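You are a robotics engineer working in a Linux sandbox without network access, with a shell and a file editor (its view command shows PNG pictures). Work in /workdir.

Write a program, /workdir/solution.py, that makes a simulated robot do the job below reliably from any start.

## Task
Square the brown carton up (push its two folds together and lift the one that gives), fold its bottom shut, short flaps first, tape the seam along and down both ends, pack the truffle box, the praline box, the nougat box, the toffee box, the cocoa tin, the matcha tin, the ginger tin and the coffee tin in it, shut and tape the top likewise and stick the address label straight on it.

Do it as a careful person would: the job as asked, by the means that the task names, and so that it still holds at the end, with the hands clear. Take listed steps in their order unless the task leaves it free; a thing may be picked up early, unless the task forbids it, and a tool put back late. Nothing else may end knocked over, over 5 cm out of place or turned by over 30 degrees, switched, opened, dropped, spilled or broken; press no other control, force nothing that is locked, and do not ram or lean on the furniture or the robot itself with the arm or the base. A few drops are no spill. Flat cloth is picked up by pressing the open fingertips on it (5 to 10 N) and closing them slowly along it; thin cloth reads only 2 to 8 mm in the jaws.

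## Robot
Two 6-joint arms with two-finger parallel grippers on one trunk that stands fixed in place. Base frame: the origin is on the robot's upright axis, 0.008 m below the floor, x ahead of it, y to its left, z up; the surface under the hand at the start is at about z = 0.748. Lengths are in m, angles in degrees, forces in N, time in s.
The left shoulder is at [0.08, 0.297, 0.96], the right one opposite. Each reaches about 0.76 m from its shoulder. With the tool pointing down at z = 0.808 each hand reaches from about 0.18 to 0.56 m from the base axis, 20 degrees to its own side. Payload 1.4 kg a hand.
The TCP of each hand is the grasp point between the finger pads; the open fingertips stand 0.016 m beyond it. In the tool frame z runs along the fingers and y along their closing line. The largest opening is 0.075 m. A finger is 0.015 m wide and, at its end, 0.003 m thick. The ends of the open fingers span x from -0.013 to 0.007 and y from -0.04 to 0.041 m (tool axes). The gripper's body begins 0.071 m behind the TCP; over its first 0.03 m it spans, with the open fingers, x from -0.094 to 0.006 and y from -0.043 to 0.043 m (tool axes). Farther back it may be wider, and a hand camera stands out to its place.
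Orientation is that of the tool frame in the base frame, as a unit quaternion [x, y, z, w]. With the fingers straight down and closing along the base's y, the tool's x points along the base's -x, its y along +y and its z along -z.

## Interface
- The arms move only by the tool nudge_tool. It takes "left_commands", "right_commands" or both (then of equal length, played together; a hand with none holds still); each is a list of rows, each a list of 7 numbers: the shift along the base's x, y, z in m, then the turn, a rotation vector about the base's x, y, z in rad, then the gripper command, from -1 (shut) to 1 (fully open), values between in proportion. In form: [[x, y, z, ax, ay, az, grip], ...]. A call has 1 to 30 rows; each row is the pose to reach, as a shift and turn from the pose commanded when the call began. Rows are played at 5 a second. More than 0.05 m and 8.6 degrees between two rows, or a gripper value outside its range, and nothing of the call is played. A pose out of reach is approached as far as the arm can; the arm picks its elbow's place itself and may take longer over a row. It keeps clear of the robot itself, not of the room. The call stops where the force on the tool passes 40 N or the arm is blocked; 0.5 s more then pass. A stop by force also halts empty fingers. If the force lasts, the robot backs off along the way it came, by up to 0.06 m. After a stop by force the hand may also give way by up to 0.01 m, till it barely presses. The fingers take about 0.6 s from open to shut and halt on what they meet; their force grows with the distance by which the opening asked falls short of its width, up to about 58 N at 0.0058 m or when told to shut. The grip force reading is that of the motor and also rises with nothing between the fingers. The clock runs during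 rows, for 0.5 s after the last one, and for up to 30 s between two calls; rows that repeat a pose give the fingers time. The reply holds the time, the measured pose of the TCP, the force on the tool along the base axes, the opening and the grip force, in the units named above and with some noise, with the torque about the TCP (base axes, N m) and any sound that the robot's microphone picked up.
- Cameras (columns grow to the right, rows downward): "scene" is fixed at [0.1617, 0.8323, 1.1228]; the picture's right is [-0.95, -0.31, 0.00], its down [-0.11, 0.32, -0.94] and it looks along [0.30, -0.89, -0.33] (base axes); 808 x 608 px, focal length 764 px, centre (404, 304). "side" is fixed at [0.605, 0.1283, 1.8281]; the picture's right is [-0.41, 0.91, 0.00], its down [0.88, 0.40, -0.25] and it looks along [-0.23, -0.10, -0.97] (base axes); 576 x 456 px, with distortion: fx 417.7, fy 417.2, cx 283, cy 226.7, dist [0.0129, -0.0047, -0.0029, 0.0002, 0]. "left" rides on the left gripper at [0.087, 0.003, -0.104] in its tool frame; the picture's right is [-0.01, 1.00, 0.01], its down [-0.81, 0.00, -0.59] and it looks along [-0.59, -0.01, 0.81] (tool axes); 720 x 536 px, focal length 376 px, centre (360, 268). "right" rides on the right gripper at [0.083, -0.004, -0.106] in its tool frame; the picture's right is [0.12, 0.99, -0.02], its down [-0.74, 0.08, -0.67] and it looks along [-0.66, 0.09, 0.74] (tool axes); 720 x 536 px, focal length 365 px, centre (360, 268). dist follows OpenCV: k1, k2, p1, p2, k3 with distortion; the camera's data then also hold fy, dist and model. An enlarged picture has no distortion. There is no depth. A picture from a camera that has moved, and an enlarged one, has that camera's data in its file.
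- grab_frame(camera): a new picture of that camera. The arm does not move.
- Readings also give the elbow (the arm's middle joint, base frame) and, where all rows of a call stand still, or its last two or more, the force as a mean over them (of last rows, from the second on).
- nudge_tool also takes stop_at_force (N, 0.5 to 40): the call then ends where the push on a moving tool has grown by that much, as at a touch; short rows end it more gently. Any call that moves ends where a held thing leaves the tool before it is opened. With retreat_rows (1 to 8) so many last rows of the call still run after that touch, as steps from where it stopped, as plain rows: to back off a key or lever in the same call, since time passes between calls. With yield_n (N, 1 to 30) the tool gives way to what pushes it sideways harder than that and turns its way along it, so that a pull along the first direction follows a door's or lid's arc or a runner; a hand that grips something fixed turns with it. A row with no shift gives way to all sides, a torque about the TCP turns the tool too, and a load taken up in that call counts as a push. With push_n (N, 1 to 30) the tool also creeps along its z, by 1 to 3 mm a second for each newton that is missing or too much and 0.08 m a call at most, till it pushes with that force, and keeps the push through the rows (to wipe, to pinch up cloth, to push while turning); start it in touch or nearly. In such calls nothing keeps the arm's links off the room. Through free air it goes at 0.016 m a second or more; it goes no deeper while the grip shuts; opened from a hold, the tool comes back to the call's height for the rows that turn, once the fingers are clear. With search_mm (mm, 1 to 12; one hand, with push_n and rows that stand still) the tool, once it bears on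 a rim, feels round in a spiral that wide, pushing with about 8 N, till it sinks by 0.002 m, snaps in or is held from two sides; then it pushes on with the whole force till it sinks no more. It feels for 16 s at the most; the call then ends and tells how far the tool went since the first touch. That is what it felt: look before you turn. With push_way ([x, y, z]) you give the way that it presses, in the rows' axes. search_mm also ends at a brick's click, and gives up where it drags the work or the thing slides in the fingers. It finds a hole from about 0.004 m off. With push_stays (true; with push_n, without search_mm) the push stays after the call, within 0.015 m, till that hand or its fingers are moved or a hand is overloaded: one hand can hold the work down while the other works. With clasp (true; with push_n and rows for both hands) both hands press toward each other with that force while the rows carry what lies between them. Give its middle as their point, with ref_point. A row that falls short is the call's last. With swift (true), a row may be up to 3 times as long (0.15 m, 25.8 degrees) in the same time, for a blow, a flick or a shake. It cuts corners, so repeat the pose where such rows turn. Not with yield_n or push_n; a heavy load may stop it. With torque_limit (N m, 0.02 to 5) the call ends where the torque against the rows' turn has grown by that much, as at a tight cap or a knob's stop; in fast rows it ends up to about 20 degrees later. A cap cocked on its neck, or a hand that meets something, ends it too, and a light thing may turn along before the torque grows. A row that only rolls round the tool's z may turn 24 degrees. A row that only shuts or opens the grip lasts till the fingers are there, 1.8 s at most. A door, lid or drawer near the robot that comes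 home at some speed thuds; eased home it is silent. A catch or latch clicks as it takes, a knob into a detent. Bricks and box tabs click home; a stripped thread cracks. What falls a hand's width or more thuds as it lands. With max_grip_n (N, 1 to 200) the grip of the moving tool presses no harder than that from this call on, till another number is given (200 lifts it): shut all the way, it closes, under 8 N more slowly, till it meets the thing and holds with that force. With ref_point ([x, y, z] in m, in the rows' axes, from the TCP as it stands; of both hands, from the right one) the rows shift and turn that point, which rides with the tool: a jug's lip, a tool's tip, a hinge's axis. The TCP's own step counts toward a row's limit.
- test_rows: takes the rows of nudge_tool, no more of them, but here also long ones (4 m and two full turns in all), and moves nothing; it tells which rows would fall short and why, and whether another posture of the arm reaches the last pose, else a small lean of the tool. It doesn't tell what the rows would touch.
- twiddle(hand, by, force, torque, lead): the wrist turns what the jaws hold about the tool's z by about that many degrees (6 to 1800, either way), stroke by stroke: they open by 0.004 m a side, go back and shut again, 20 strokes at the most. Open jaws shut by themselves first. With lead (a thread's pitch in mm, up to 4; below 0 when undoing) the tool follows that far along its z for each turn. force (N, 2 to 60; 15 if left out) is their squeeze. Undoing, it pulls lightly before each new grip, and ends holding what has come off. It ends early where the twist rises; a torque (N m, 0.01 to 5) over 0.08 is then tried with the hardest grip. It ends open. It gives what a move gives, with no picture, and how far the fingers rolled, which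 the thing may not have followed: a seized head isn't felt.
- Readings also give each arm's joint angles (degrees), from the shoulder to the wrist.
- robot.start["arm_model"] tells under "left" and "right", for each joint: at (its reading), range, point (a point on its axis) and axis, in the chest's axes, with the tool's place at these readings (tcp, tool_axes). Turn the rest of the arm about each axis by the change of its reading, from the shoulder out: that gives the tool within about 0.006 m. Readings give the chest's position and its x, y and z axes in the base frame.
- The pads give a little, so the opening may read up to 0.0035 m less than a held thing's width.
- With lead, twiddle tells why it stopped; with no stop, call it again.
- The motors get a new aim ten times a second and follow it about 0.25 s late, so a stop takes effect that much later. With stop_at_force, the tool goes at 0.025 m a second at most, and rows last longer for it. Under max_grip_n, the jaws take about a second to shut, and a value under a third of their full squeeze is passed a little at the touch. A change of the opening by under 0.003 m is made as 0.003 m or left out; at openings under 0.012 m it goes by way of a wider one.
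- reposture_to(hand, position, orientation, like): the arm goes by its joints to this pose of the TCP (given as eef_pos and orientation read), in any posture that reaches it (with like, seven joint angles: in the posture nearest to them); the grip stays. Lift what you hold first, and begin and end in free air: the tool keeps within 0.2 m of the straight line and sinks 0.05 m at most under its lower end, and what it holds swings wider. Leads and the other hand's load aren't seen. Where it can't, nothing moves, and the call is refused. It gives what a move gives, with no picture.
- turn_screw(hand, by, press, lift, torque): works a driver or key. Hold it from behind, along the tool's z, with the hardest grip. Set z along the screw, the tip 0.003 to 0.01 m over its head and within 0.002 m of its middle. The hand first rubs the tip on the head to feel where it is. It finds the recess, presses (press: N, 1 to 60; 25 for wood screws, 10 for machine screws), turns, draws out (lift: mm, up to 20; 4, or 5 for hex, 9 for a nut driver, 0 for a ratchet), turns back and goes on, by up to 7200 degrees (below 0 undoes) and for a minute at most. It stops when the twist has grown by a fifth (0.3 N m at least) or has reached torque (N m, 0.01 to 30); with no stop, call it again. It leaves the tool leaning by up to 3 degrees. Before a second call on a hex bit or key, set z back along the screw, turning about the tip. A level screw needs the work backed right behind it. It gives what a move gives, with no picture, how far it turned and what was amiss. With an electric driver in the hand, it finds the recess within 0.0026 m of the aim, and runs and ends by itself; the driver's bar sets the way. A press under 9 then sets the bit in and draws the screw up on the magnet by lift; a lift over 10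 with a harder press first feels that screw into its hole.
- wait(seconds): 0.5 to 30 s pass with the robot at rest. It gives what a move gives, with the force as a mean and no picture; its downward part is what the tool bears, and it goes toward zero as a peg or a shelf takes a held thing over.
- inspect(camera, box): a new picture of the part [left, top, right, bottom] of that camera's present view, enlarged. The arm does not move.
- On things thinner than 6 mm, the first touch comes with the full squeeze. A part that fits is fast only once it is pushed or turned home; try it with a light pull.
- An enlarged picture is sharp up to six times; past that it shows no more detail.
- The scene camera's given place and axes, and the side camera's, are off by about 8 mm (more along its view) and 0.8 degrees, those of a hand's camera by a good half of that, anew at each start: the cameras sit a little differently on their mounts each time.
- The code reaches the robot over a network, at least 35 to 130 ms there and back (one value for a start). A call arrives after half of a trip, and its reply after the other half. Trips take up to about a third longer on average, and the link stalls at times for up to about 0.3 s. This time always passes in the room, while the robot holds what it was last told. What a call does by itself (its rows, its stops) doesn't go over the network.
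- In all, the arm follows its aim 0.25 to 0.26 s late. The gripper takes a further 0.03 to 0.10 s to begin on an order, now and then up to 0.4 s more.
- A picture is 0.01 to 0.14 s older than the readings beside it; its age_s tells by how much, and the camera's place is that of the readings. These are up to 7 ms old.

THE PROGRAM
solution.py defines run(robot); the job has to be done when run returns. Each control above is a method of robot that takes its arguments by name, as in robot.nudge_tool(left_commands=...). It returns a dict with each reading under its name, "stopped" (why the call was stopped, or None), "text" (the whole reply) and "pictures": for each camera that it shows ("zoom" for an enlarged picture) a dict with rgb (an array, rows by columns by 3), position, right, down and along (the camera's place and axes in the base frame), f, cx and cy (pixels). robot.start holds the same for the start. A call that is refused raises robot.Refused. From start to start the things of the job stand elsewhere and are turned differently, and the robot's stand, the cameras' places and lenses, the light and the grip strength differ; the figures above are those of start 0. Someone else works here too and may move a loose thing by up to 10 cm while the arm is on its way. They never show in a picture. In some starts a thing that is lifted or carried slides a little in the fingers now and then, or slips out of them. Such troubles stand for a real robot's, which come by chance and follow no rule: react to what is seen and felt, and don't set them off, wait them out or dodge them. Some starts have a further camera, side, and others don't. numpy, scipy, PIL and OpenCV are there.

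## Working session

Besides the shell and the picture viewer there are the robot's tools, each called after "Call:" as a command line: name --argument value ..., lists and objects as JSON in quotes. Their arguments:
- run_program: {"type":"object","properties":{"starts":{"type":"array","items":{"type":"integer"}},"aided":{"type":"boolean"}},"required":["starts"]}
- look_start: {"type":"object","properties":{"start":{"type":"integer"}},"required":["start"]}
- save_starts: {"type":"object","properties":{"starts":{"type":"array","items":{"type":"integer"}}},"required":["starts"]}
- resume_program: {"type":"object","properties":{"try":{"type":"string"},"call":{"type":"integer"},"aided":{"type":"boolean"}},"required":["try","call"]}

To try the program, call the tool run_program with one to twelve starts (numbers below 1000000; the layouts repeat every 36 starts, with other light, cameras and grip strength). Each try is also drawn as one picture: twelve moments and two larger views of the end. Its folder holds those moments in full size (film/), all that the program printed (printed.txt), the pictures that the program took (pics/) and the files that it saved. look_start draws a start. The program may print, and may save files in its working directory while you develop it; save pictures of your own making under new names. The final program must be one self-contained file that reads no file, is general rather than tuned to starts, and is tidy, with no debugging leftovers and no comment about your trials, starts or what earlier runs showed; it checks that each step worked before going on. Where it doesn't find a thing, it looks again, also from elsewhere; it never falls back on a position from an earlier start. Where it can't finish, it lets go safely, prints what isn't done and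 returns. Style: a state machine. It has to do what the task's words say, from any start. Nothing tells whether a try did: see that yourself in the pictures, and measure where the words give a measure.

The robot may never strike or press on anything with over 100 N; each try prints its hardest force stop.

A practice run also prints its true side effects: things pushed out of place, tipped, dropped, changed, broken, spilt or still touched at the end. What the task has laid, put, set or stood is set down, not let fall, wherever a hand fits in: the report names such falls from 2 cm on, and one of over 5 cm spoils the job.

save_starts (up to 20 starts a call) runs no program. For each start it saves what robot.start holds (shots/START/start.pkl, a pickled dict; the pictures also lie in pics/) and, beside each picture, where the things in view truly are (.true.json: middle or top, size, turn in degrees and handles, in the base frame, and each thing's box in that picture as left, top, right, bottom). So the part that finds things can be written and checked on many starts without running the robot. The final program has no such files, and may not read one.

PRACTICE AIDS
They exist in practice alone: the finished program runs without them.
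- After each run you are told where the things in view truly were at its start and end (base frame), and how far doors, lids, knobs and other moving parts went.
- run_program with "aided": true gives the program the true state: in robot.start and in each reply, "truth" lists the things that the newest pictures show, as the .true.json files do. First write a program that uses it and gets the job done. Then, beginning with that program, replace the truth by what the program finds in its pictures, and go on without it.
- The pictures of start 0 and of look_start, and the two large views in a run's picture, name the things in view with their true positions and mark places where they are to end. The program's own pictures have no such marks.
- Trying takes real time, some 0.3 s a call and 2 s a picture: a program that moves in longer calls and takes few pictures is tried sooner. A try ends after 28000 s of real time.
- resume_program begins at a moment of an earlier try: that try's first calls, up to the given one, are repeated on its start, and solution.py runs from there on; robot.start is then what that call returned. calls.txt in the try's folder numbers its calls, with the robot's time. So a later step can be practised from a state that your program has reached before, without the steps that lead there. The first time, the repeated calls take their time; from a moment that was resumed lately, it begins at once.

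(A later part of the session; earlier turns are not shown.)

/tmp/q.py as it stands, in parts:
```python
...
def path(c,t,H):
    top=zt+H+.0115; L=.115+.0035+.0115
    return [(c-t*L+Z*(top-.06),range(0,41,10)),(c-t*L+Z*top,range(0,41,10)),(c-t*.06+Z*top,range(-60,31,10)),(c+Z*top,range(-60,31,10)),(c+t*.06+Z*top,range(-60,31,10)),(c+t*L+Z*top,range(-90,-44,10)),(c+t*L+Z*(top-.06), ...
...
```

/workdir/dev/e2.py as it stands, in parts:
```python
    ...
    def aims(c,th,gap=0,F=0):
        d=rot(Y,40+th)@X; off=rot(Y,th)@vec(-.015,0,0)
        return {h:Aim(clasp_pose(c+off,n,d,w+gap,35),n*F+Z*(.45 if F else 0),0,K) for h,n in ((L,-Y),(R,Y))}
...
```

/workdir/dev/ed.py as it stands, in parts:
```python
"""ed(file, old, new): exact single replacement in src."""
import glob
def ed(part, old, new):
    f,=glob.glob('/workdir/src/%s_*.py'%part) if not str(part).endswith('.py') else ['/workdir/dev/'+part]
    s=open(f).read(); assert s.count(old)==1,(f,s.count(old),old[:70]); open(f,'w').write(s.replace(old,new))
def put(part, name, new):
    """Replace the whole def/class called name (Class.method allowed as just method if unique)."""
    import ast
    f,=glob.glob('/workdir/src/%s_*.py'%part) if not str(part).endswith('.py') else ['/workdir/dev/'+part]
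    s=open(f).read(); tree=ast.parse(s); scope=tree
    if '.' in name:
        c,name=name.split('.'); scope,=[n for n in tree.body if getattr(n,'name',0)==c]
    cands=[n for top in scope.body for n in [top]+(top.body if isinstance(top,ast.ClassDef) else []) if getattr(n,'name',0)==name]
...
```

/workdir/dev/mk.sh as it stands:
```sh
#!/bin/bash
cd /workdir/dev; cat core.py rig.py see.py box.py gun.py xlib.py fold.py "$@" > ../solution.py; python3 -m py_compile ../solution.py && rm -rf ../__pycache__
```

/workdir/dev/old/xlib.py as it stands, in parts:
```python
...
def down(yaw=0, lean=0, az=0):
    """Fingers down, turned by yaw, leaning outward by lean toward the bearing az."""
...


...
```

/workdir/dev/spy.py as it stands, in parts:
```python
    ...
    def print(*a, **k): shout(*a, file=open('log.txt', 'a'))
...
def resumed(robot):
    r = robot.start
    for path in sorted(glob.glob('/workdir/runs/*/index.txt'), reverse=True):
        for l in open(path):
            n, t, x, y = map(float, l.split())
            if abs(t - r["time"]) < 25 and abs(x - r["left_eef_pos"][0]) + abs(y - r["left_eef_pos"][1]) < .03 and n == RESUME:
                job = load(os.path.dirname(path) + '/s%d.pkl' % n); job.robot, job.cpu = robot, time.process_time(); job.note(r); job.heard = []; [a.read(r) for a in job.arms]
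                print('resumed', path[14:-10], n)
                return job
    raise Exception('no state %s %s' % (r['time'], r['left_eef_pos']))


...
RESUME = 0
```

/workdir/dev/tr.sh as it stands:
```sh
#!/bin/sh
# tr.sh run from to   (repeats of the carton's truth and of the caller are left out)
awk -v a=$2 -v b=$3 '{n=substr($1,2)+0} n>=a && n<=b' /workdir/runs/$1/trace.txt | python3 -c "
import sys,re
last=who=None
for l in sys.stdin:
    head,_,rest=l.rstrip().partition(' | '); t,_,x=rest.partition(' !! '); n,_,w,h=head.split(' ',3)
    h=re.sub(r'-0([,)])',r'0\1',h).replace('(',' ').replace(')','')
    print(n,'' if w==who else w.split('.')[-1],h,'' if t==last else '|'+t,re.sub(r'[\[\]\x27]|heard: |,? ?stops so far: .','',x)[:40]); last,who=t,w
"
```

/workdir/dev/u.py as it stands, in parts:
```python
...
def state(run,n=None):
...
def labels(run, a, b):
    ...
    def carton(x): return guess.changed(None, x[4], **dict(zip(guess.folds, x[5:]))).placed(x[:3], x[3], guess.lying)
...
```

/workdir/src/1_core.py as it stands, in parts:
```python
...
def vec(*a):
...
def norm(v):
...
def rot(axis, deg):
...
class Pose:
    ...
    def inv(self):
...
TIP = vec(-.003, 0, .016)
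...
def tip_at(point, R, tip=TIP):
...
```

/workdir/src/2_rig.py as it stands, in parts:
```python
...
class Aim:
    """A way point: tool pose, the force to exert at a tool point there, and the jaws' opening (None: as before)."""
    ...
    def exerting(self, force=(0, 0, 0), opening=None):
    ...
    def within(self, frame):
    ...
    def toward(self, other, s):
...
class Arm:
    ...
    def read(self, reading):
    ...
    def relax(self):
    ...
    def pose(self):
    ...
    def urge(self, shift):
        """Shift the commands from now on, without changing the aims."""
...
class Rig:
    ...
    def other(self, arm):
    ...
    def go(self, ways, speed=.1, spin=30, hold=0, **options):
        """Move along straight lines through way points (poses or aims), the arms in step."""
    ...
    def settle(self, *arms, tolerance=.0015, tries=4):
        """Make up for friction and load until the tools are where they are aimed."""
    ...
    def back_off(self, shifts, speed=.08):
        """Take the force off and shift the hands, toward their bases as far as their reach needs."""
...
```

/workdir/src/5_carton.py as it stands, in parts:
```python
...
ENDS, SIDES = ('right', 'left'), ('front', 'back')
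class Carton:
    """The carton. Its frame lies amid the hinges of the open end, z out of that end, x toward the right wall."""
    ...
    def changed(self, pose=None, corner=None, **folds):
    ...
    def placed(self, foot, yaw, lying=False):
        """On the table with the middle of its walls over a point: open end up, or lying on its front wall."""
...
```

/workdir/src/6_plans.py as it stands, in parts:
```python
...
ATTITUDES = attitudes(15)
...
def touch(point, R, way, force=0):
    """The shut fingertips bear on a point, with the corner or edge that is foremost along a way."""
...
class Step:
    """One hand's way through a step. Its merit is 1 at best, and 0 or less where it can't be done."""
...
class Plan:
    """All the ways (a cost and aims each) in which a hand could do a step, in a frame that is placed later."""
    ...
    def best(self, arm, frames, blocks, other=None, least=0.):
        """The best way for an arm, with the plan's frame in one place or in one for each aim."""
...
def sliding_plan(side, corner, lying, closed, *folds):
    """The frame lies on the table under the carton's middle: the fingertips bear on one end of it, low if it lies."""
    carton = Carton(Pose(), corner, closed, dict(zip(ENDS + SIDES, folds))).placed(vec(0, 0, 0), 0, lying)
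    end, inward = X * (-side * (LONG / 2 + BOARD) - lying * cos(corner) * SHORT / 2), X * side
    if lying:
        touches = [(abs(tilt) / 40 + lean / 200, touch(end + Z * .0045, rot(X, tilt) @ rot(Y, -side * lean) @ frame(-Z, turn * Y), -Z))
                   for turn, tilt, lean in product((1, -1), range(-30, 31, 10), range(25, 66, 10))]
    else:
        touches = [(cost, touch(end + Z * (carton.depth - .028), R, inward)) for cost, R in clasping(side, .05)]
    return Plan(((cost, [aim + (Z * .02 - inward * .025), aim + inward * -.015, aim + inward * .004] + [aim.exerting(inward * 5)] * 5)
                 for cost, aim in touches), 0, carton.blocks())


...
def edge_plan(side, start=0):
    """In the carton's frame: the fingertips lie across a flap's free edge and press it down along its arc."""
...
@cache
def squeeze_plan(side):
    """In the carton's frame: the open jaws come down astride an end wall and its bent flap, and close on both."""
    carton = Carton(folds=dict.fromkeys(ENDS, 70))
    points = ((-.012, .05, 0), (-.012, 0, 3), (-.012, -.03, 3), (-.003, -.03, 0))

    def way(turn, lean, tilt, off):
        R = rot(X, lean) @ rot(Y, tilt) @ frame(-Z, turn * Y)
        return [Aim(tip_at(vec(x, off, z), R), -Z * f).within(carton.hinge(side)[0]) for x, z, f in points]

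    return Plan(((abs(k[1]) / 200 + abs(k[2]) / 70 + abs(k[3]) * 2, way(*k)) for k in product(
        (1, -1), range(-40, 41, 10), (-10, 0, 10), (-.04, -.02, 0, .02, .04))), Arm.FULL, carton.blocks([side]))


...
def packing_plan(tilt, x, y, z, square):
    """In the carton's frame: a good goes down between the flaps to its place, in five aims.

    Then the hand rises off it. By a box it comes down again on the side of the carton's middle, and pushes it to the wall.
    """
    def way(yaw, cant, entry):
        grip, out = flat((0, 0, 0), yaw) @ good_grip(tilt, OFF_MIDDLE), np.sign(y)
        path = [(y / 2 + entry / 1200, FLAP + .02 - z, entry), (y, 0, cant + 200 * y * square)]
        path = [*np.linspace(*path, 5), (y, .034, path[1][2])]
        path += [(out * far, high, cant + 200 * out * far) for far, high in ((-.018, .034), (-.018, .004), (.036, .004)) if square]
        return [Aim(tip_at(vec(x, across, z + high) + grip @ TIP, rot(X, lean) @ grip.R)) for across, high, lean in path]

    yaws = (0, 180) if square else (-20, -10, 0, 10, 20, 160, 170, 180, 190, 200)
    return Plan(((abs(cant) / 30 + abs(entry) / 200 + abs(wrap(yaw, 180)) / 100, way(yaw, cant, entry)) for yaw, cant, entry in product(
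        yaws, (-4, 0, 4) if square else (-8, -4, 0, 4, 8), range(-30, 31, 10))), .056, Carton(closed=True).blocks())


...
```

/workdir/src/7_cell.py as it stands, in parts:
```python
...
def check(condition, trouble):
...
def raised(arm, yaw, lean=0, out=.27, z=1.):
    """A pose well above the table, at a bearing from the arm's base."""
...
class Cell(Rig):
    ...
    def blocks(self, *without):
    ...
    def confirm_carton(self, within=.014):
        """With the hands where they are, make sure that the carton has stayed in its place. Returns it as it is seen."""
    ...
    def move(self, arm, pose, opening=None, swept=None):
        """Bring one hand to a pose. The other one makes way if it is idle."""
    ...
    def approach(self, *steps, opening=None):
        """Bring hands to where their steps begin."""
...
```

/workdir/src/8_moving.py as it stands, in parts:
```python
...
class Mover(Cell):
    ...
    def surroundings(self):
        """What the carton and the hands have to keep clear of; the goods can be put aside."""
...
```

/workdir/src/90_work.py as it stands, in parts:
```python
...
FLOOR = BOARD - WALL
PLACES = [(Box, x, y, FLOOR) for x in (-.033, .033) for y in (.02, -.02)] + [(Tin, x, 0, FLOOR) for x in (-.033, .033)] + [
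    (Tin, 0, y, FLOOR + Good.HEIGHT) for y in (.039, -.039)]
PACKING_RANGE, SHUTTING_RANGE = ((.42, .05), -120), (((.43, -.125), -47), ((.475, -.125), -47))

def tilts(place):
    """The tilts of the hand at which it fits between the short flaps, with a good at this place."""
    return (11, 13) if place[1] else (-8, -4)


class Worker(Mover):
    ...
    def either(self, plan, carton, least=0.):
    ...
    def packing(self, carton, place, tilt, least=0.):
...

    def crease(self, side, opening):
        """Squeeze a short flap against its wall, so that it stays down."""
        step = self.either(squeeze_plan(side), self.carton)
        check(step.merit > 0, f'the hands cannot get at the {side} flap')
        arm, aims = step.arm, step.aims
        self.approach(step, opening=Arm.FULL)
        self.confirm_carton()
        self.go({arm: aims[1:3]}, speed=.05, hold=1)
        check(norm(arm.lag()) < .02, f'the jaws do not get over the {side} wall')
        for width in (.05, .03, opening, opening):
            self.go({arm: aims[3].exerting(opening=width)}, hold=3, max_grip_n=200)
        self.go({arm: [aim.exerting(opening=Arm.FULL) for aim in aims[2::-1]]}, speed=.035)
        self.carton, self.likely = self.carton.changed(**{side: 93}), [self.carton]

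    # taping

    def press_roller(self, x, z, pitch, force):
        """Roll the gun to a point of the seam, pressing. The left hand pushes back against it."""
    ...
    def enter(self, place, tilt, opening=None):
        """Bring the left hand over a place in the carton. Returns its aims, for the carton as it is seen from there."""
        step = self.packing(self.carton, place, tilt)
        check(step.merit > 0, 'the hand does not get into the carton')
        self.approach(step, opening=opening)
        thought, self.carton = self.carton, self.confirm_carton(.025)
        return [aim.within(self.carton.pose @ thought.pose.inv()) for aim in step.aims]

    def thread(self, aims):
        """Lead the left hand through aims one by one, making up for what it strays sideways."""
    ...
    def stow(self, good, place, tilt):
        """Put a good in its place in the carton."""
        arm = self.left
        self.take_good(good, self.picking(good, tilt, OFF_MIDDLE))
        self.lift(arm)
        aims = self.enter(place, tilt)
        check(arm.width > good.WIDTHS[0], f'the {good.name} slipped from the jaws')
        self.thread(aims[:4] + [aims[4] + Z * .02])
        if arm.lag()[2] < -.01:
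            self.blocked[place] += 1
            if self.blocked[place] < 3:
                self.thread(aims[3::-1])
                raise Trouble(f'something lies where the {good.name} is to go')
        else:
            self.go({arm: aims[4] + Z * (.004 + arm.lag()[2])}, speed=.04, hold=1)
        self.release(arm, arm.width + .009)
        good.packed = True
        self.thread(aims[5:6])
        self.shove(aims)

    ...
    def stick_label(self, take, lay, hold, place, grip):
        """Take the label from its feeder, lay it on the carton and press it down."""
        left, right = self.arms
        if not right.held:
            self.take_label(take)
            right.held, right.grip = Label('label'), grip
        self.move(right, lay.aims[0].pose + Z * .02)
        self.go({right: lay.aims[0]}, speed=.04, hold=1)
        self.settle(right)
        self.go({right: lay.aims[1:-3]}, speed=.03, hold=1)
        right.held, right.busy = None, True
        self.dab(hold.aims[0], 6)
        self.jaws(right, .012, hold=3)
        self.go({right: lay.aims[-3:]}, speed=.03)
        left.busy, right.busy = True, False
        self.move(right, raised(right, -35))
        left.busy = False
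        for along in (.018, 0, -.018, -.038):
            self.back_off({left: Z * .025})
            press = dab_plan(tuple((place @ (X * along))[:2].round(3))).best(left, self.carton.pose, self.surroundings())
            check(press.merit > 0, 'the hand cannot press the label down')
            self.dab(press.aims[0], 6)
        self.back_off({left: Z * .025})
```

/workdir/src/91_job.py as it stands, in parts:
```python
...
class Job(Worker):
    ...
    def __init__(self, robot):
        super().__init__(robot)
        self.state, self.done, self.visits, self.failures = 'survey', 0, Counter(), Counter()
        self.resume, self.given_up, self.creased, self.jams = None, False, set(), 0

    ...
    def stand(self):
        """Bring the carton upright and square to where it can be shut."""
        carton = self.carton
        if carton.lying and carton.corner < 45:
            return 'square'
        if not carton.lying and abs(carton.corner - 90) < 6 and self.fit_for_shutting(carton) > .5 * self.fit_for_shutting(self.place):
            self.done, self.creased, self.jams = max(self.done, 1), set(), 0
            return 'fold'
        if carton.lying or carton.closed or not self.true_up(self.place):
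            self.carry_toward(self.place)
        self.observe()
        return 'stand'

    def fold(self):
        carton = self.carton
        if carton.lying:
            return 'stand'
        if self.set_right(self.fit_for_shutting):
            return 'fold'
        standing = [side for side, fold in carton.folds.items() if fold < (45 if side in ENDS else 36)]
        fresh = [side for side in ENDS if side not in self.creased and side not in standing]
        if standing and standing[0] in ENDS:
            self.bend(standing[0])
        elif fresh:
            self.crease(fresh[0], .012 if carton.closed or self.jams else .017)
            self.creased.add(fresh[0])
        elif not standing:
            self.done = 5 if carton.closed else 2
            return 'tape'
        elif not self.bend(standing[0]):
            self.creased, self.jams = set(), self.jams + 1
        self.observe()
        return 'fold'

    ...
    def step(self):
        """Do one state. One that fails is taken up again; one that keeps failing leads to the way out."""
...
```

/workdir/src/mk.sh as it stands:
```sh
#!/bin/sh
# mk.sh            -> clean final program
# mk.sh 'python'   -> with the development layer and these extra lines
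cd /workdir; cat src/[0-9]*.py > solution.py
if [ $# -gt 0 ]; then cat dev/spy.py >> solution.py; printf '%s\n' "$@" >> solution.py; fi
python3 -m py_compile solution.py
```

```bash
cd /workdir; dev/q <<'E'
from ed import *
ed(90,"PLACES = [(Box, x, y, FLOOR) for x in (-.033, .033) for y in (.02, -.02)] + [(Tin, x, 0, FLOOR) for x in (-.033, .033)] + [","PLACES = [(Box, x, y, FLOOR) for x in (-.031, .03) for y in (.02, -.02)] + [(Tin, x, 0, FLOOR) for x in (-.031, .03)] + [")
ed(90,"(((.43, -.125), -47), ((.475, -.125), -47))","(((.43, -.125), -46), ((.47, -.125), -44))")
ed(90,'''        """Bring the left hand over a place in the carton. Returns its aims, for the carton as it is seen from there."""''','''        """Bring the left hand over a place in the carton. Returns its aims, for the long walls as they are seen from there."""''')
ed(90,'''        thought, self.carton = self.carton, self.confirm_carton(.025)
        return [aim.within(self.carton.pose @ thought.pose.inv()) for aim in step.aims]''','''        across, shift = self.carton.pose.R[:, 1], self.confirm_carton(.016).pose.p - self.carton.pose.p
        return [aim + across * (shift @ across) for aim in step.aims]''')
ed(90,"self.thread(aims[:4] + [aims[4] + Z * .02])","self.thread(aims[:4] + [aims[3].toward(aims[4], .02 / norm(aims[3].pose.p - aims[4].pose.p) * -1 + 1)])")
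ed(90,"aims[3].toward(aims[4], .02 / norm(aims[3].pose.p - aims[4].pose.p) * -1 + 1)","aims[4].toward(aims[3], .45)")
ed(6,'''        path = [*np.linspace(*path, 5), (y, .034, path[1][2])]
        path += [(out * far, high, cant + 200 * out * far) for far, high in ((-.018, .034), (-.018, .004), (.036, .004)) if square]
        return [Aim(tip_at(vec(x, across, z + high) + grip @ TIP, rot(X, lean) @ grip.R)) for across, high, lean in path]''','''        path = [*np.linspace(*path, 5), (y, .034, path[1][2])]
        path += [(out * far, high, cant + 200 * out * far) for far, high in ((-.018, .034), (-.018, .004), (.036, .004)) if square]
        return [Aim(tip_at(vec(x + shy * (high > .04), across, z + high) + grip @ TIP, rot(X, lean) @ grip.R)) for across, high, lean in path]''')
ed(6,"    yaws = (0, 180) if square else (-20,","    shy, yaws = .005 * (x > 0), (0, 180) if square else (-20,")
ed(6,'''a good goes down between the flaps to its place, in five aims.''','''a good goes down between the flaps, shy of its neighbour, to its place, in five aims.''')
ed(6,"[aim.exerting(inward * 5)] * 5","[aim.exerting(inward * (10 if closed and not lying else 5))] * 5")
E
dev/q <<'E'
from u import *
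job=state('083_0',755)
for place in PLACES: print(place[1:3],[round(job.packing(job.places[1],place,t).merit,2) for t in ((7,9,11,13,15) if place[1] else (-8,-4))])
print(open('/workdir/runs/083_start0/log.txt').read().split('pack -> stand')[1][:1800])
E
```

```text
(-0.031, 0.02) [0.49, 0.56, 0.37, 0.17, -1.0]
(-0.031, -0.02) [0.28, 0.3, 0.31, 0.2, -1.0]
(0.03, 0.02) [0.27, 0.42, 0.31, 0.13, -1.0]
(0.03, -0.02) [0.31, 0.32, 0.32, 0.13, -1.0]
(-0.031, 0) [0.49, 0.57, 0.42, 0.36, 0.4]
(0.03, 0) [0.27, 0.42, 0.31, 0.23, 0.3]
(0, 0.039) [0.3, 0.26]
(0, -0.039) [0.3, 0.26]
 #755 1293s cpu62
  #770 see 1.15 (434,-119,54) y-55 UP c90 f2/0/0/-3 | T(418,11,52) y-55 t90 c88 f-3/90/-0/90?
= stand -> stand #770 1315s cpu64
  #785 see 1.16 (431,-129,54) y-52 UP c90 f2/-1/-0/-4 | T(429,-124,52) y-52 t90 c88 f-1/-0/-0/-3?
= stand -> stand #785 1334s cpu65
= stand -> fold #785 1334s cpu65
  #806 see 1.14 (446,-137,54) y-51 UP c90 f70/-2/-1/-4 | T(444,-132,52) y-51 t90 c88 f67/-0/-0/-3?
= fold -> fold #806 1361s cpu67
  #828 see 1.14 (446,-134,53) y-51 UP c90 f70/66/-1/-2 | T(443,-130,52) y-51 t90 c88 f67/68/-0/-3
= fold -> fold #828 1392s cpu68
  #843 see 1.15 (448,-135,53) y-50 UP c90 f93/67/-1/-2 | T(446,-133,52) y-50 t90 c88 f78/68/-0/-3
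= fold -> fold #843 1411s cpu69
  #855 see 1.18 (433,-127,53) y-51 UP c90 f93/68/-1/-4 | T(439,-130,52) y-50 t90 c88 f78/68/-0/-3?
= fold -> fold #855 1432s cpu71
  #870 see 1.16 (436,-136,54) y-53 UP c90 f93/68/-1/-4 | T(434,-131,52) y-52 t90 c88 f78/91/-0/-3?
= fold -> fold #870 1454s cpu72
  #890 see 1.16 (448,-125,53) y-49 UP c90 f93/68/1/-3 | T(447,-122,52) y-49 t90 c88 f78/91/1/-3?
= fold -> fold #890 1480s cpu73
  #902 see 1.14 (446,-123,54) y-50 UP c90 f93/68/1/-4 | T(446,-121,52) y-50 t90 c88 f78/91/1/-3?
= fold -> fold #902 1499s cpu74
  #922 see 1.14 (447,-120,53) y-49 UP c90 f93/68/1/-2 | T(445,-118,52) y-49 t90 c88 f78/91/1/-3?
= fold -> fold #922 1525s cpu76
  #934 see 1.15 (448,-120,53) y-50 UP c90 f93/68/1/-3 | T(445,-118,52) y-49 t90 c88 f78/91/1/-3?
= fold -> fold #934 1545s cpu77
  #948 see 1.14 (448,-121,53) y-50 UP c90 f93/68/0/-4 | T(445,-118,52) y-49 t90 c88 f78/91/1/-3?
= fold -> fold #948 1568s cpu78
  #962 see 1.15 (446,-119,54) y-50 UP c90 f93/68/-0/-4 | T(445,-118,52) y-50 t90 c88 f78/91/1/-3?
= fold -> fold #962 1591s cpu80
  #982 see 1.13 (446,-119,53) y-50 UP c90 f94/69/1/-2 | T(444
```

```bash
cd /workdir; dev/q <<'E'
from ed import *
ed(90,"return (11, 13) if place[1]","return (9, 11) if place[1]")
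ed(6,'''@cache
def squeeze_plan(side):''','''@cache
def keeping_plan(end, side):
    """In the carton's frame: the fingertips come between the long flaps and keep a short one down while one of those closes."""
    carton = Carton(folds=dict.fromkeys(ENDS, 90) | {side: 40})
    sign, ways = vec(1 if end == 'right' else -1, 1 if side == 'front' else -1, 1), []
    for R, x, y in product(ATTITUDES, (.047, .065), (0, .025, .045)):
        aim = touch(sign * (x, y, -.004), R, -Z, 1)
        ways.append((.3 * (1 + R[2, 2]), [aim.exerting() + (Z * .03 - R[:, 2] * (.02, 0, .02)), aim]))
    return Plan(ways, 0, carton.blocks(ENDS))


@cache
def squeeze_plan(side):''')
E
dev/q <<'E'
from u import *
job=state('083_0',870); t0=time.time()
for c in (job.carton, job.carton.placed(vec(.47,-.125,job.table.z),-44)):
  for end in ENDS:
    for side in SIDES:
        out=[]
        for arm in job.arms:
            b=edge_plan(side).best(arm,c.pose,job.surroundings()); o=job.other(arm)
            free=keeping_plan(end,side).best(o,c.pose,job.surroundings())
            k=keeping_plan(end,side).best(o,c.pose,job.surroundings(),Step(1,arm,b.aims[:7],b.hand).swept) if b.merit>0 else Step()
            b2=edge_plan(side).best(arm,c.pose,job.surroundings(),free.swept) if free.merit>0 else Step()
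            out.append('%s bends %.2f keep free %.2f, after %.2f; bend after keep %.2f'%(arm.name,b.merit,free.merit,k.merit,b2.merit))
        print(end,side,out)
print(time.time()-t0)
E
```

```text
right front ['left bends 0.90 keep free 0.99, after 0.66; bend after keep 0.78', 'right bends 0.94 keep free 0.92, after -1.00; bend after keep -1.00']
right back ['left bends 0.88 keep free 1.00, after 0.99; bend after keep 0.81', 'right bends 0.73 keep free 0.78, after -1.00; bend after keep -1.00']
left front ['left bends 0.90 keep free 1.00, after -1.00; bend after keep -1.00', 'right bends 0.94 keep free 0.96, after 0.84; bend after keep 0.70']
left back ['left bends 0.88 keep free 1.00, after 0.85; bend after keep -1.00', 'right bends 0.73 keep free 0.96, after 0.82; bend after keep -1.00']
right front ['left bends 0.85 keep free 0.99, after 0.33; bend after keep 0.53', 'right bends 0.94 keep free 0.92, after -1.00; bend after keep -1.00']
right back ['left bends 0.88 keep free 0.99, after 0.99; bend after keep 0.78', 'right bends 0.70 keep free 0.78, after -1.00; bend after keep -1.00']
left front ['left bends 0.85 keep free 0.99, after -1.00; bend after keep -1.00', 'right bends 0.94 keep free 0.96, after 0.86; bend after keep 0.21']
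left back ['left bends 0.88 keep free 1.00, after 0.85; bend after keep -1.00', 'right bends 0.70 keep free 0.96, after 0.82; bend after keep -1.00']
4.552695274353027
```

```bash
cd /workdir; dev/q <<'E'
from ed import *
put(90,'Worker.bend','''
    def keep_down(self, end, side):
        """One hand keeps a short flap down. Returns the other hand's step that bends a long flap over it."""
        carton, arm, blocks = self.carton, getattr(self, end), self.surroundings()
        step = edge_plan(side, round(carton.folds[side])).best(self.other(arm), carton.pose, blocks)
        check(step.merit > 0, f'the hands cannot get at the {side} flap')
        keep = keeping_plan(end, side).best(arm, carton.pose, blocks, Step(1, step.arm, step.aims[:-4], step.hand).swept)
        check(keep.merit > 0, f'the hands cannot keep the {end} flap down')
        self.approach(keep, opening=0)
        self.go({arm: keep.aims[1]}, speed=.04, hold=1)
        self.settle(arm, tolerance=.003, tries=2)
        arm.busy = True
        return step

    def bend(self, side, proud=None):
        """Press a flap down by its free edge, over a short one that may stand proud. Tells whether it went."""
        carton = self.carton
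        step = self.keep_down(proud, side) if proud else self.either(edge_plan(side, round(carton.folds[side])), carton)
        check(step.merit > 0, f'the hands cannot get at the {side} flap')
        arm, other, (above, first, *way) = step.arm, self.other(step.arm), step.aims
        self.approach(step, opening=0)
        self.confirm_carton()
        self.go({arm: first.exerting(-Z * 2)}, speed=.03, hold=1)
        self.carton, self.likely = carton.changed(**{side: 65 if side in ENDS else 45}), [carton]
        jammed = False
        for i, aim in enumerate(way):
            lag = arm.lag()
            jammed = lag[2] < (-.018 if i < len(way) - 3 else -.03)
            if jammed:
                self.likely.append(carton.changed(**{side: 25}))
                break
            if other.busy and i == len(way) - 4:
                self.stand_back(other)
            lag[2] *= i > 2
            arm.urge(.8 * lag)
            self.go({arm: aim}, speed=.05, hold=1)
        arm.relax()
        other.busy = False
        self.go({arm: [arm.aim.exerting(), arm.aim.exerting() + Z * (above.pose.p[2] - arm.aim.pose.p[2])]}, speed=.045)
        return not jammed

    def stand_back(self, arm):
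        """Take one hand away while the other stays at its work."""
        other = self.other(arm)
        self.back_off({arm: Z * .025})
        arm.busy, other.busy = False, True
        self.move(arm, raised(arm, arm.side * 35))
        other.busy = False
''')
put(90,'crease','''
    def crease(self, side, opening):
        """Squeeze a short flap against its wall, so that it stays down. Returns how far the jaws closed."""
        step = self.either(squeeze_plan(side), self.carton)
        check(step.merit > 0, f'the hands cannot get at the {side} flap')
        arm, aims = step.arm, step.aims
        self.approach(step, opening=Arm.FULL)
        self.confirm_carton()
        self.go({arm: aims[1:3]}, speed=.05, hold=1)
        check(norm(arm.lag()) < .02, f'the jaws do not get over the {side} wall')
        for width in (.05, .03, opening, opening):
            self.go({arm: aims[3].exerting(opening=width)}, hold=3, max_grip_n=200)
        reached = arm.width
        self.go({arm: [aim.exerting(opening=Arm.FULL) for aim in aims[2::-1]]}, speed=.035)
        self.carton = self.carton.changed(**{side: 93 if reached < PROUD else 78})
        return reached
''')
ed(90,"PACKING_RANGE, SHUTTING_RANGE =","PROUD = .023\nPACKING_RANGE, SHUTTING_RANGE =")
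ed(90,'''        left.busy, right.busy = True, False
        self.move(right, raised(right, -35))
        left.busy = False
''','''        self.stand_back(right)
''')
ed(91,'''        fresh = [side for side in ENDS if side not in self.creased and side not in standing]
        if standing and standing[0] in ENDS:
            self.bend(standing[0])
        elif fresh:
            self.crease(fresh[0], .012 if carton.closed or self.jams else .017)
            self.creased.add(fresh[0])
        elif not standing:
            self.done = 5 if carton.closed else 2
            return 'tape'
        elif not self.bend(standing[0]):
            self.creased, self.jams = set(), self.jams + 1
''','''        fresh = [side for side in ENDS if side not in self.creased and max(carton.folds[long] for long in SIDES) < 10]
        if standing and standing[0] in ENDS:
            self.bend(standing[0])
        elif fresh:
            self.creased[fresh[0]] = self.crease(fresh[0], .012 if carton.closed or self.jams else .017)
        elif not standing:
            self.done = 5 if carton.closed else 2
            return 'tape'
        elif not self.bend(standing[0], self.proud_flap() if standing[1:] else None):
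            self.creased, self.jams = self.creased if carton.closed or self.jams else {}, self.jams + 1
''')
ed(91,'''    def fold(self):
''','''    def proud_flap(self):
        """The short flap that may be in the long ones' way: one that could not be squeezed home, after jams each in turn."""
        ends = sorted(ENDS, key=lambda side: -self.creased.get(side, 0))
        doubtful = self.jams or self.creased.get(ends[0], 0) > PROUD
        return ends[self.jams // 2 % 2] if doubtful and self.failures[self.stage] < 3 else None

    def fold(self):
''')
ed(91,"None, False, set(), 0","None, False, {}, 0")
ed(91,"max(self.done, 1), set(), 0","max(self.done, 1), {}, 0")
E
grep -h "fold.crease" runs/083*/trace.txt | awk '{print $(NF>0?7:1)}' | awk 'NR%6==5' | tr '\n' ' '; grep -n "^= fold\|^= stand" runs/083_start6/log.txt runs/083_start8/log.txt | sed -n '12,22p;38,50p' | cut -c10-70
src/mk.sh "def UNTIL(job): return sum(job.failures.values())>6 or job.state=='tape'" "RESUME=870" "def HOOK(job): job.creased={'right':.031,'left':.013}; job.failures.clear()"
```

```text
w16 w16 w31 w13 w32 w10 w18 w17 w16 w16 w33 w11 w38 w12 w16 w17 w10 w11 w15 w16 w12 w10 w16 w16 w26 w12 w34 w12 w16 w16 w10 w30 w75 start6/log.txt:76:= stand -> fold #651 1073s cpu54
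start6/log.txt:78:= fold -> fold #673 1105s cpu57
start6/log.txt:80:= fold -> fold #695 1136s cpu60
start6/log.txt:82:= fold -> fold #710 1160s cpu61
start6/log.txt:84:= fold -> fold #725 1183s cpu62
start6/log.txt:86:= fold -> fold #743 1206s cpu63
start6/log.txt:88:= fold -> fold #758 1235s cpu66
start6/log.txt:90:= fold -> fold #773 1263s cpu69
start6/log.txt:92:= fold -> fold #795 1293s cpu72
start6/log.txt:94:= fold -> fold #816 1321s cpu73
start6/log.txt:96:= fold -> fold #829 1344s cpu74
start6/log.txt:128:= fold -> fold #1035 1701s cpu94
start6/log.txt:130:= fold -> fold #1048 1723s cpu95
start6/log.txt:132:= fold -> fold #1060 1743s cpu97
start6/log.txt:134:= fold -> fold #1072 1765s cpu98
start6/log.txt:136:= fold -> draw_back #1072 1765s cpu98
start6/log.txt:141:= fold -> draw_back #1079 1775s cpu100
start6/log.txt:146:= fold -> draw_back #1086 1786s cpu100
start6/log.txt:151:= fold -> draw_back #1093 1795s cpu100
start6/log.txt:156:= fold -> draw_back #1100 1804s cpu101
start6/log.txt:161:= fold -> draw_back #1107 1813s cpu101
start8/log.txt:13:= stand -> stand #135 227s cpu31
start8/log.txt:15:= stand -> stand #150 259s cpu32
start8/log.txt:17:= stand -> stand #167 288s cpu34
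```

```bash
cd /workdir; dev/q <<'E'
from ed import *
ed('spy.py',"and n == RESUME:","and n in np.atleast_1d(RESUME):")
E
grep "^= fold" runs/083_start8/log.txt | sed -n '8,14p'
src/mk.sh "def UNTIL(job): return sum(job.failures.values())>3 or job.state=='tape'" "RESUME=(870,755)" "def HOOK(job): job.creased={'right':.031,'left':.013} if job.n==870 else {'right':.01,'left':.03}; job.failures.clear()"
```

```text
= fold -> tape #303 481s cpu49
= fold -> fold #701 1154s cpu79
= fold -> fold #723 1186s cpu80
= fold -> fold #740 1210s cpu81
= fold -> fold #755 1231s cpu83
= fold -> fold #773 1254s cpu84
= fold -> draw_back #779 1262s cpu85
```

Call:
resume_program --try "083_start0" --call 870 --aided true

```text
start 0: the program ran to its end; ended at 1531 s after 47 calls; force stops 0; side effects: none; picture: runs/085_start0/film.png
truly, at the start (base frame, m): brown carton middle [0.387, 0.045, 0.749], turned -89.0 degrees; truffle box middle [0.423, 0.257, 0.766], turned -152.0 degrees; brown carton inside top [0.343, 0.044, 0.831], turned -89.0 degrees; praline box middle [0.328, 0.382, 0.766], turned 79.0 degrees; nougat box middle [0.602, 0.26, 0.766], turned 83.0 degrees; toffee box middle [0.51, 0.197, 0.766], turned -107.0 degrees; cocoa tin middle [0.322, 0.272, 0.766], turned 84.0 degrees; matcha tin middle [0.476, 0.336, 0.766], turned -6.0 degrees; ginger tin middle [0.392, 0.38, 0.766], turned 173.0 degrees; coffee tin middle [0.311, 0.206, 0.766], turned 79.0 degrees; address label middle [0.366, -0.559, 0.823], turned -68.0 degrees; brown carton back bottom flap middle [0.3, -0.117, 0.759], turned to 0.0 degrees (shut 90.0, open 0.0); brown carton front bottom flap middle [0.296, 0.043, 0.749], turned to 0.0 degrees (shut 90.0, open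 0.0); brown carton left bottom flap middle [0.299, 0.078, 0.756], turned to 0.0 degrees (shut 90.0, open 0.0); brown carton back wall middle [0.391, -0.115, 0.759], turned to 178.0 degrees (shut 90.0, open 0.0); brown carton left wall middle [0.387, 0.08, 0.756], turned to 2.0 degrees (shut 90.0, open 0.0)
truly, at the end (base frame, m): brown carton middle [0.489, -0.083, 0.8], turned -53.0 degrees; truffle box middle [0.395, -0.188, 0.771], turned 127.0 degrees; brown carton inside top [0.424, -0.132, 0.756], turned -53.0 degrees; praline box middle [0.363, -0.145, 0.772], turned -142.0 degrees; nougat box middle [0.454, -0.081, 0.772], turned -142.0 degrees; toffee box middle [0.496, -0.136, 0.773], turned 124.0 degrees; cocoa tin middle [0.41, -0.114, 0.772], turned 165.0 degrees; matcha tin middle [0.395, -0.162, 0.808], turned 45.0 degrees; ginger tin middle [0.443, -0.155, 0.772], turned 118.0 degrees; coffee tin middle [0.46, -0.114, 0.808], turned -27.0 degrees; address label middle [0.366, -0.559, 0.823], turned -68.0 degrees; brown carton back top flap middle [0.385, -0.169, 0.88], turned to 44.1 degrees (shut 90.0, open 0.0); brown carton front top flap middle [0.47, -0.097, 0.884], turned to 36.1 degrees (shut 90.0, open 0.0); brown carton left top flap middle [0.381, -0.072, 0.846], turned to 91.0 degrees (shut 90.0, open 0.0); brown carton right top flap middle [0.47, -0.196, 0.848], turned to 88.7 degrees (shut 90.0, open 0.0); brown carton left wall middle [0.356, -0.041, 0.8], turned to 87.6 degrees (shut 90.0, open 0.0)
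truly, parts that move: brown carton back bottom flap turns from 90 (shut) to 0 (open) degrees: 0 at the start, -19.2 to 90.4 on the way, 90 at the end; brown carton front bottom flap turns from 90 (shut) to 0 (open) degrees: 0 at the start, -1.5 to 90.3 on the way, 90 at the end; brown carton left bottom flap turns from 90 (shut) to 0 (open) degrees: 0 at the start, 0 to 157.1 on the way, 89.7 at the end; brown carton back wall turns from 90 (shut) to 0 (open) degrees: 178 at the start, 45.5 to 178 on the way, 92.4 at the end; brown carton left wall turns from 90 (shut) to 0 (open) degrees: 2 at the start, 2 to 134.5 on the way, 87.6 at the end; brown carton back top flap turns from 90 (shut) to 0 (open) degrees: 0 at the start, -0.4 to 88.2 on the way, 44.1 at the end; brown carton left top flap turns from 90 (shut) to 0 (open) degrees: 0 at the start, -0.3 to 160.4 on the way, 91 at the end; brown carton front top flap turns from 90 (shut) to 0 (open) degrees: 0 at the start, -14.6 to 73.5 on the way, 36.1 at the end
done 5 {} 917
```

```bash
cd /workdir; cat runs/085_start0/log.txt; dev/tr.sh 085_start0 870 895
```

```text
resumed 083_start0 870.0
  #897 see 1.15 (436,-133,53) y-53 UP c90 f93/68/44/-3 | T(434,-131,52) y-52 t90 c88 f89/91/44/-3?
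= fold -> fold #897 1503s cpu3
  #917 see 1.21 (426,-137,52) y-54 UP c90 f93/70/44/38 | T(429,-134,52) y-53 t90 c88 f89/91/44/36?
= fold -> fold #917 1531s cpu5
= fold -> tape #917 1531s cpu5
Not done: taping its top, sticking the label on, putting the tape gun back.
#871 travel r 508,-170,144 e -1,-1,1 F -5,2,-2 w0 |T(434,-131,52) y-52 t90 c88 f78/91/-0/-3 
#872 keep_down r 512,-165,100 e 1,-4,-1 F 0,-2,1 w0 |T(434,-131,52) y-52 t90 c88 f89/91/-0/-3 
#873 settle r 511,-161,98 e 0,0,-2 F 2,0,1 w0 |T(434,-131,52) y-52 t90 c88 f91/91/-0/-3 
#874 travel l 367,-186,200 e 1,3,2 F -4,8,-3 w0 |T(434,-131,52) y-52 t90 c88 f91/91/-0/-3? 
#875 settle l 366,-191,200 e 0,-1,3 F 0,-1,1 w0  
#876  l 366,-190,198 e 0,-1,0 F 0,0,0 w0  
#880 bend l 366,-187,186 e 0,2,2 F -2,3,2 w0 |T(434,-131,52) y-52 t90 c88 f91/91/1/-3? 
#881  l 369,-182,182 e -4,1,-1 F -2,0,15 w0 |T(434,-131,52) y-52 t90 c88 f91/91/4/-3? 
#882  l 377,-176,181 e -3,2,-1 F -4,4,13 w0 |T(434,-131,52) y-52 t90 c88 f91/91/11/-3? 
#883  l 389,-168,177 e 0,4,-2 F -1,1,14 w0 |T(434,-131,52) y-52 t90 c88 f91/91/22/-3? 
#884  l 401,-159,169 e 4,6,-5 F -2,2,11 w0 |T(434,-131,52) y-52 t90 c88 f91/91/36/-3? 
#885  l 407,-156,163 e 3,4,-3 F -1,3,8 w0 |T(434,-131,52) y-52 t90 c88 f91/91/44/-3? 
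#886 back_off r 508,-159,121 e -3,2,-4 F 1,0,-1 w0 |T(434,-131,52) y-52 t90 c88 f89/91/44/-3? 
#887 travel r 291,-454,235 e 3,1,-2 F 2,-1,1 w0  
#888 bend l 411,-154,160 e 1,2,4 F -3,6,5 w0 |T(434,-131,52) y-52 t90 c88 f89/91/47/-3? 
#889  l 419,-153,145 e 7,1,11 F -1,2,6 w0 |T(434,-131,52) y-52 t90 c88 f89/91/61/-3? 
#890  l 415,-165,125 e 2,-11,4 F -1,2,6 w0 |T(434,-131,52) y-52 t90 c88 f89/91/72/-3? 
#891  l 417,-162,108 e 5,-9,1 F 3,-1,6 w0 |T(434,-131,52) y-52 t90 c88 f90/91/88/-3? 
#892  l 412,-154,192 e -1,0,-6 F -1,2,-2 w0 |T(434,-131,52) y-52 t90 c88 f89/91/44/-3? 
#894 travel l 406,101,234 e 2,1,-1 F 7,0,0 w75 r 352,-234,261 e 0,-1,-1 F 1,0,0 w75 |T(434,-131,52) y-52 t90 c88 f89/91/44/-3 
```

Call:
resume_program --try "083_start8" --call 755 --aided true

```text
start 8: the program ran to its end; ended at 1305 s after 47 calls; force stops 0; side effects: none; picture: runs/086_start8/film.png
truly, at the start (base frame, m): brown carton middle [0.399, 0.064, 0.74], turned -88.0 degrees; truffle box middle [0.6, 0.08, 0.756], turned -122.0 degrees; brown carton inside top [0.354, 0.063, 0.821], turned -88.0 degrees; praline box middle [0.437, 0.245, 0.756], turned 19.0 degrees; nougat box middle [0.423, 0.346, 0.756], turned 177.0 degrees; toffee box middle [0.564, 0.366, 0.756], turned -136.0 degrees; cocoa tin middle [0.559, 0.254, 0.756], turned 16.0 degrees; matcha tin middle [0.376, 0.425, 0.756], turned -114.0 degrees; ginger tin middle [0.499, 0.442, 0.756], turned -62.0 degrees; coffee tin middle [0.357, 0.261, 0.756], turned -71.0 degrees; address label middle [0.607, -0.437, 0.813], turned -118.0 degrees; brown carton back bottom flap middle [0.313, -0.099, 0.749], turned to 0.0 degrees (shut 90.0, open 0.0); brown carton front bottom flap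 middle [0.308, 0.061, 0.74], turned to 0.0 degrees (shut 90.0, open 0.0); brown carton left bottom flap middle [0.31, 0.096, 0.746], turned to 0.0 degrees (shut 90.0, open 0.0); brown carton back wall middle [0.404, -0.096, 0.749], turned to 178.0 degrees (shut 90.0, open 0.0); brown carton left wall middle [0.398, 0.099, 0.746], turned to 2.0 degrees (shut 90.0, open 0.0)
truly, at the end (base frame, m): brown carton middle [0.421, -0.174, 0.79], turned 136.0 degrees; truffle box middle [0.536, -0.092, 0.762], turned 136.0 degrees; brown carton inside top [0.478, -0.115, 0.746], turned 136.0 degrees; praline box middle [0.496, -0.057, 0.762], turned -134.0 degrees; nougat box middle [0.414, -0.133, 0.763], turned 46.0 degrees; toffee box middle [0.453, -0.167, 0.761], turned 137.0 degrees; cocoa tin middle [0.454, -0.147, 0.798], turned 37.0 degrees; matcha tin middle [0.496, -0.131, 0.762], turned -158.0 degrees; ginger tin middle [0.502, -0.086, 0.798], turned 119.0 degrees; coffee tin middle [0.454, -0.095, 0.763], turned 64.0 degrees; address label middle [0.607, -0.437, 0.813], turned -118.0 degrees; brown carton front top flap middle [0.439, -0.155, 0.872], turned to 40.1 degrees (shut 90.0, open 0.0); brown carton right top flap middle [0.423, -0.061, 0.839], turned to 87.2 degrees (shut 90.0, open 0.0); brown carton back top flap middle [0.514, -0.075, 0.87], turned to 43.6 degrees (shut 90.0, open 0.0); brown carton right wall middle [0.393, -0.033, 0.79], turned to 89.3 degrees (shut 90.0, open 0.0); brown carton back wall middle [0.534, -0.055, 0.79], turned to 90.7 degrees (shut 90.0, open 0.0)
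truly, parts that move: brown carton back bottom flap turns from 90 (shut) to 0 (open) degrees: 0 at the start, -19.3 to 90.3 on the way, 90 at the end; brown carton front bottom flap turns from 90 (shut) to 0 (open) degrees: 0 at the start, 0 to 90.4 on the way, 90 at the end; brown carton left bottom flap turns from 90 (shut) to 0 (open) degrees: 0 at the start, -0.2 to 159.7 on the way, 89.7 at the end; brown carton back wall turns from 90 (shut) to 0 (open) degrees: 178 at the start, 45 to 178 on the way, 90.7 at the end; brown carton left wall turns from 90 (shut) to 0 (open) degrees: 2 at the start, 2 to 135 on the way, 87.6 at the end; brown carton back top flap turns from 90 (shut) to 0 (open) degrees: 0 at the start, -2.1 to 87 on the way, 43.6 at the end; brown carton left top flap turns from 90 (shut) to 0 (open) degrees: 0 at the start, -1 to 165.5 on the way, 96.6 at the end; brown carton front top flap turns from 90 (shut) to 0 (open) degrees: 0 at the start, -1 to 87.7 on the way, 40.1 at the end
done 5 {} 802
```

```bash
cd /workdir; cat runs/086_start8/log.txt; grep -n "label" runs/083_start5/log.txt runs/083_start13/log.txt runs/076*/log.txt | cut -c6-; dev/q <<'E'
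from u import *
labels('083_5',1000,1075)
E
dev/tr.sh 083_start5 1000 1045 | cut -c1-90; sed -n '/class Feeder/,/^class Card/p' src/4_things.py
```

```text
resumed 083_start8 755.0
  #782 see 1.14 (478,-117,54) y-44 UP c90 f93/65/45/-2 | T(478,-117,52) y-44 t90 c88 f97/88/44/-1?
= fold -> fold #782 1277s cpu3
  #802 see 1.23 (480,-121,54) y-44 UP c90 f93/66/42/45 | T(479,-119,52) y-44 t90 c88 f97/87/40/44?
= fold -> fold #802 1304s cpu5
= fold -> tape #802 1304s cpu5
Not done: taping its top, sticking the label on, putting the tape gun back.
083_start5/log.txt:114:= check_tape -> label #996 1602s cpu74
083_start5/log.txt:116:  #1002 label feeder off (5,-3) 0
083_start5/log.txt:118:The label is stuck on askew.
083_start5/log.txt:119:= label -> return_gun #1043 1695s cpu77
083_start5/log.txt:128:The carton is packed, taped and labelled.
083_start13/log.txt:128:= check_tape -> label #1078 1774s cpu85
083_start13/log.txt:130:  #1084 label feeder off (-1,-4) -1
083_start13/log.txt:132:= label -> return_gun #1124 1858s cpu89
083_start13/log.txt:136:The carton is packed, taped and labelled.
076_start10/log.txt:136:= check_tape -> label #1015 1626s cpu64
076_start10/log.txt:138:  #1022 label feeder off (8,-1) -0
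076_start10/log.txt:140:= label -> return_gun #1063 1708s cpu68
076_start15/log.txt:72:Not done: packing the goods, folding its top, taping its top, sticking the label on, putting the tape gun back.
076_start2/log.txt:130:Not done: taping its top, sticking the label on, putting the tape gun back.
076_start4/log.txt:106:= check_tape -> label #873 1388s cpu65
076_start4/log.txt:108:  #886 label feeder off (-6,-1) -1
076_start4/log.txt:109:label: the label feeder was not where it had been
076_start4/log.txt:110:= label -> draw_back #886 1409s cpu67
076_start4/log.txt:113:= take_stock -> label #892 1418s cpu68
076_start4/log.txt:115:  #906 label feeder off (-7,-1) -1
076_start4/log.txt:116:label: the label feeder was not where it had been
076_start4/log.txt:117:= label -> draw_back #906 1437s cpu69
076_start4/log.txt:120:= take_stock -> label #911 1443s cpu69
076_start4/log.txt:122:  #925 label feeder off (-6,-0) -0
076_start4/log.txt:123:label: the label feeder was not where it had been
076_start4/log.txt:124:= label -> draw_back #925 1462s cpu71
076_start4/log.txt:125:Not done: sticking the label on, putting the tape gun back.
1001 (139,-288,75) y50 t0 z(74,76)
1007 (153,-288,88) y40 t4 z(75,101)
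1008 (107,-331,122) y38 t54 z(81,164)
1009 (-5,-51,193) y-20 t67 z(140,247)
1010 (-30,-29,195) y-9 t69 z(140,250)
1011 (-31,-28,176) y-9 t69 z(121,231)
1012 (-33,-27,174) y-8 t69 z(119,228)
1013 (-3,-34,133) y-8 t29 z(105,162)
1014 (-4,-34,133) y-8 t29 z(105,162)
1016 (-4,-34,133) y-8 t29 z(105,161)
1017 (-4,-34,133) y-8 t33 z(104,161)
1018 (-0,-33,130) y-11 t25 z(105,155)
1019 (10,-29,105) y-11 t0 z(104,105)
1039 (9,-29,105) y-11 t0 z(104,105)
1054 (-15,-33,105) y-11 t0 z(104,105)
1060 (10,-30,105) y-11 t0 z(104,105)
#1001 travel r 363,-439,140 e 1,0,-1 F 3,0,0 w75 |T(522,-142,52) y-45 t90 c88 f94/97/90/90
#1003 travel r 348,-453,79 e 2,1,1 F -1,1,1 w36  
#1004 settle r 346,-454,77 e 0,0,0 F 1,0,0 w36  
#1005 take_label r 380,-452,77 e -1,-1,0 F -1,-1,0 w36  
#1006 settle r 381,-451,77 e -1,-1,-1 F -1,2,0 w36  
#1007 take_label r 389,-452,90 e 7,-1,12 F -3,1,3 w0  
#1008  r 342,-454,154 e 0,1,-3 F 3,0,-2 w0  
#1010 travel r 483,-160,229 e 1,-2,1 F -7,0,-3 w0 |T(522,-142,52) y-45 t90 c88 f94/97/90/9
#1011 stick_label r 483,-160,210 e 1,-2,3 F 0,0,0 w0  
#1012 settle r 482,-158,208 e 0,0,0 F 6,-2,1 w0  
#1013 stick_label r 519,-195,141 e -2,2,-1 F -2,0,0 w0  
#1014 travel l 482,-142,128 e 0,1,4 F -2,2,1 w24  
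#1015 settle l 481,-142,122 e 0,1,-2 F 0,-1,0 w8  
#1016  l 481,-143,123 e -1,1,-2 F 0,0,0 w0 |T(522,-142,52) y-45 t90 c88 f94/97/90/90? 
#1017 dab l 470,-147,104 e -3,2,-3 F 0,0,7 w0  
#1018 jaws r 518,-194,139 e -3,3,-3 F -3,1,0 w12  
#1019 stick_label r 539,-214,180 e 0,2,-2 F -3,2,-1 w12  
#1020 travel r 291,-455,241 e 3,-1,0 F 3,-2,1 w12  
#1021 back_off l 473,-149,124 e 0,0,-8 F 0,2,-2 w0  
#1023 travel l 488,-163,127 e 2,0,3 F -2,1,0 w0  
#1024 settle l 488,-162,125 e 1,1,2 F -1,0,1 w0  
#1025 dab l 481,-157,105 e -5,4,-3 F -1,1,7 w0  
#1026 back_off l 485,-161,132 e -1,0,-1 F 3,-5,1 w0  
#1027 travel l 489,-180,119 e -1,0,-5 F 5,-7,-1 w0  
#1028 settle l 490,-181,123 e 0,0,-1 F 2,-3,0 w0  
#1029 dab l 492,-170,104 e -6,4,-3 F -1,0,6 w0  
#1030 back_off l 498,-174,130 e -1,0,-3 F -1,0,-1 w0  
#1031 travel l 502,-194,127 e -1,-1,2 F -6,7,0 w0  
#1032 settle l 504,-193,126 e 0,0,1 F -1,2,0 w0  
#1033 dab l 506,-183,103 e -4,4,-4 F -2,1,9 w0  
#1034 back_off l 510,-185,122 e -1,2,-11 F 4,-4,0 w0  
#1035 travel l 517,-207,126 e 0,0,2 F -8,8,-1 w0  
#1036 settle l 517,-208,125 e 0,-1,1 F -4,4,-1 w0  
#1037 dab l 521,-199,104 e -4,2,-3 F 1,-2,7 w0  
#1038 back_off l 523,-199,119 e -2,2,-14 F 0,1,-3 w0  
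#1040 travel l 444,57,225 e 1,0,-2 F -7,2,-2 w75 r 404,-244,289 e -1,-3,1 F -1,0,0 w75 |T(
#1044  l 444,59,225 e 1,-2,-2 F 3,-1,0 w75 r 405,-240,289 e 0,-2,1 F 0,0,1 w75 |T(523,-142
class Feeder(Thing):
    """The label feeder. Its frame lies under the middle of the label, x away from the label's free end."""
    YAWS, HEIGHT = range(-180, 180, 5), .075

    def probes(self, votes_at):
        white, navy = votes_at(WHITE, self.HEIGHT), votes_at(NAVY, self.HEIGHT - .005)
        rim = [line((0, .047), (.075, .047)), line((.075, .047), (.075, -.047)), line((.075, -.047), (0, -.047))]
        return [(white, filled(oblong(-.045, .025, -.028, .028)), .6), (white, border(oblong(-.06, .04, -.042, .042)), -.4),
                (navy, np.vstack(rim), .6)]

    def solids(self, pose):
        return Label('').solids(pose + Z * self.HEIGHT) + [Solid(pose, oblong(-.025, .092, -.06, .06), 0, self.HEIGHT - .002, DARK)]

    def blocks(self):
        return [Block(self.pose @ Pose((.033, 0, .037)), (.059, .06, .037))]


class Label(Thing):
    """The address label. Its balls are the room that it takes as it hangs from the jaws."""
    WEIGHT, WIDTHS, BALANCE, TURN = 0, (-1, .005), vec(0, 0, 0), 8
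    BALLS = np.array([(x, y, z, .014) for x, z in ((0, -.005), (.035, -.02)) for y in (-.02, .02)])

    def solids(self, pose):
        return [Solid(pose, oblong(-.05, .031, -.0325, .0325), 0, .0003, WHITE)]


class Card(Thing):
```

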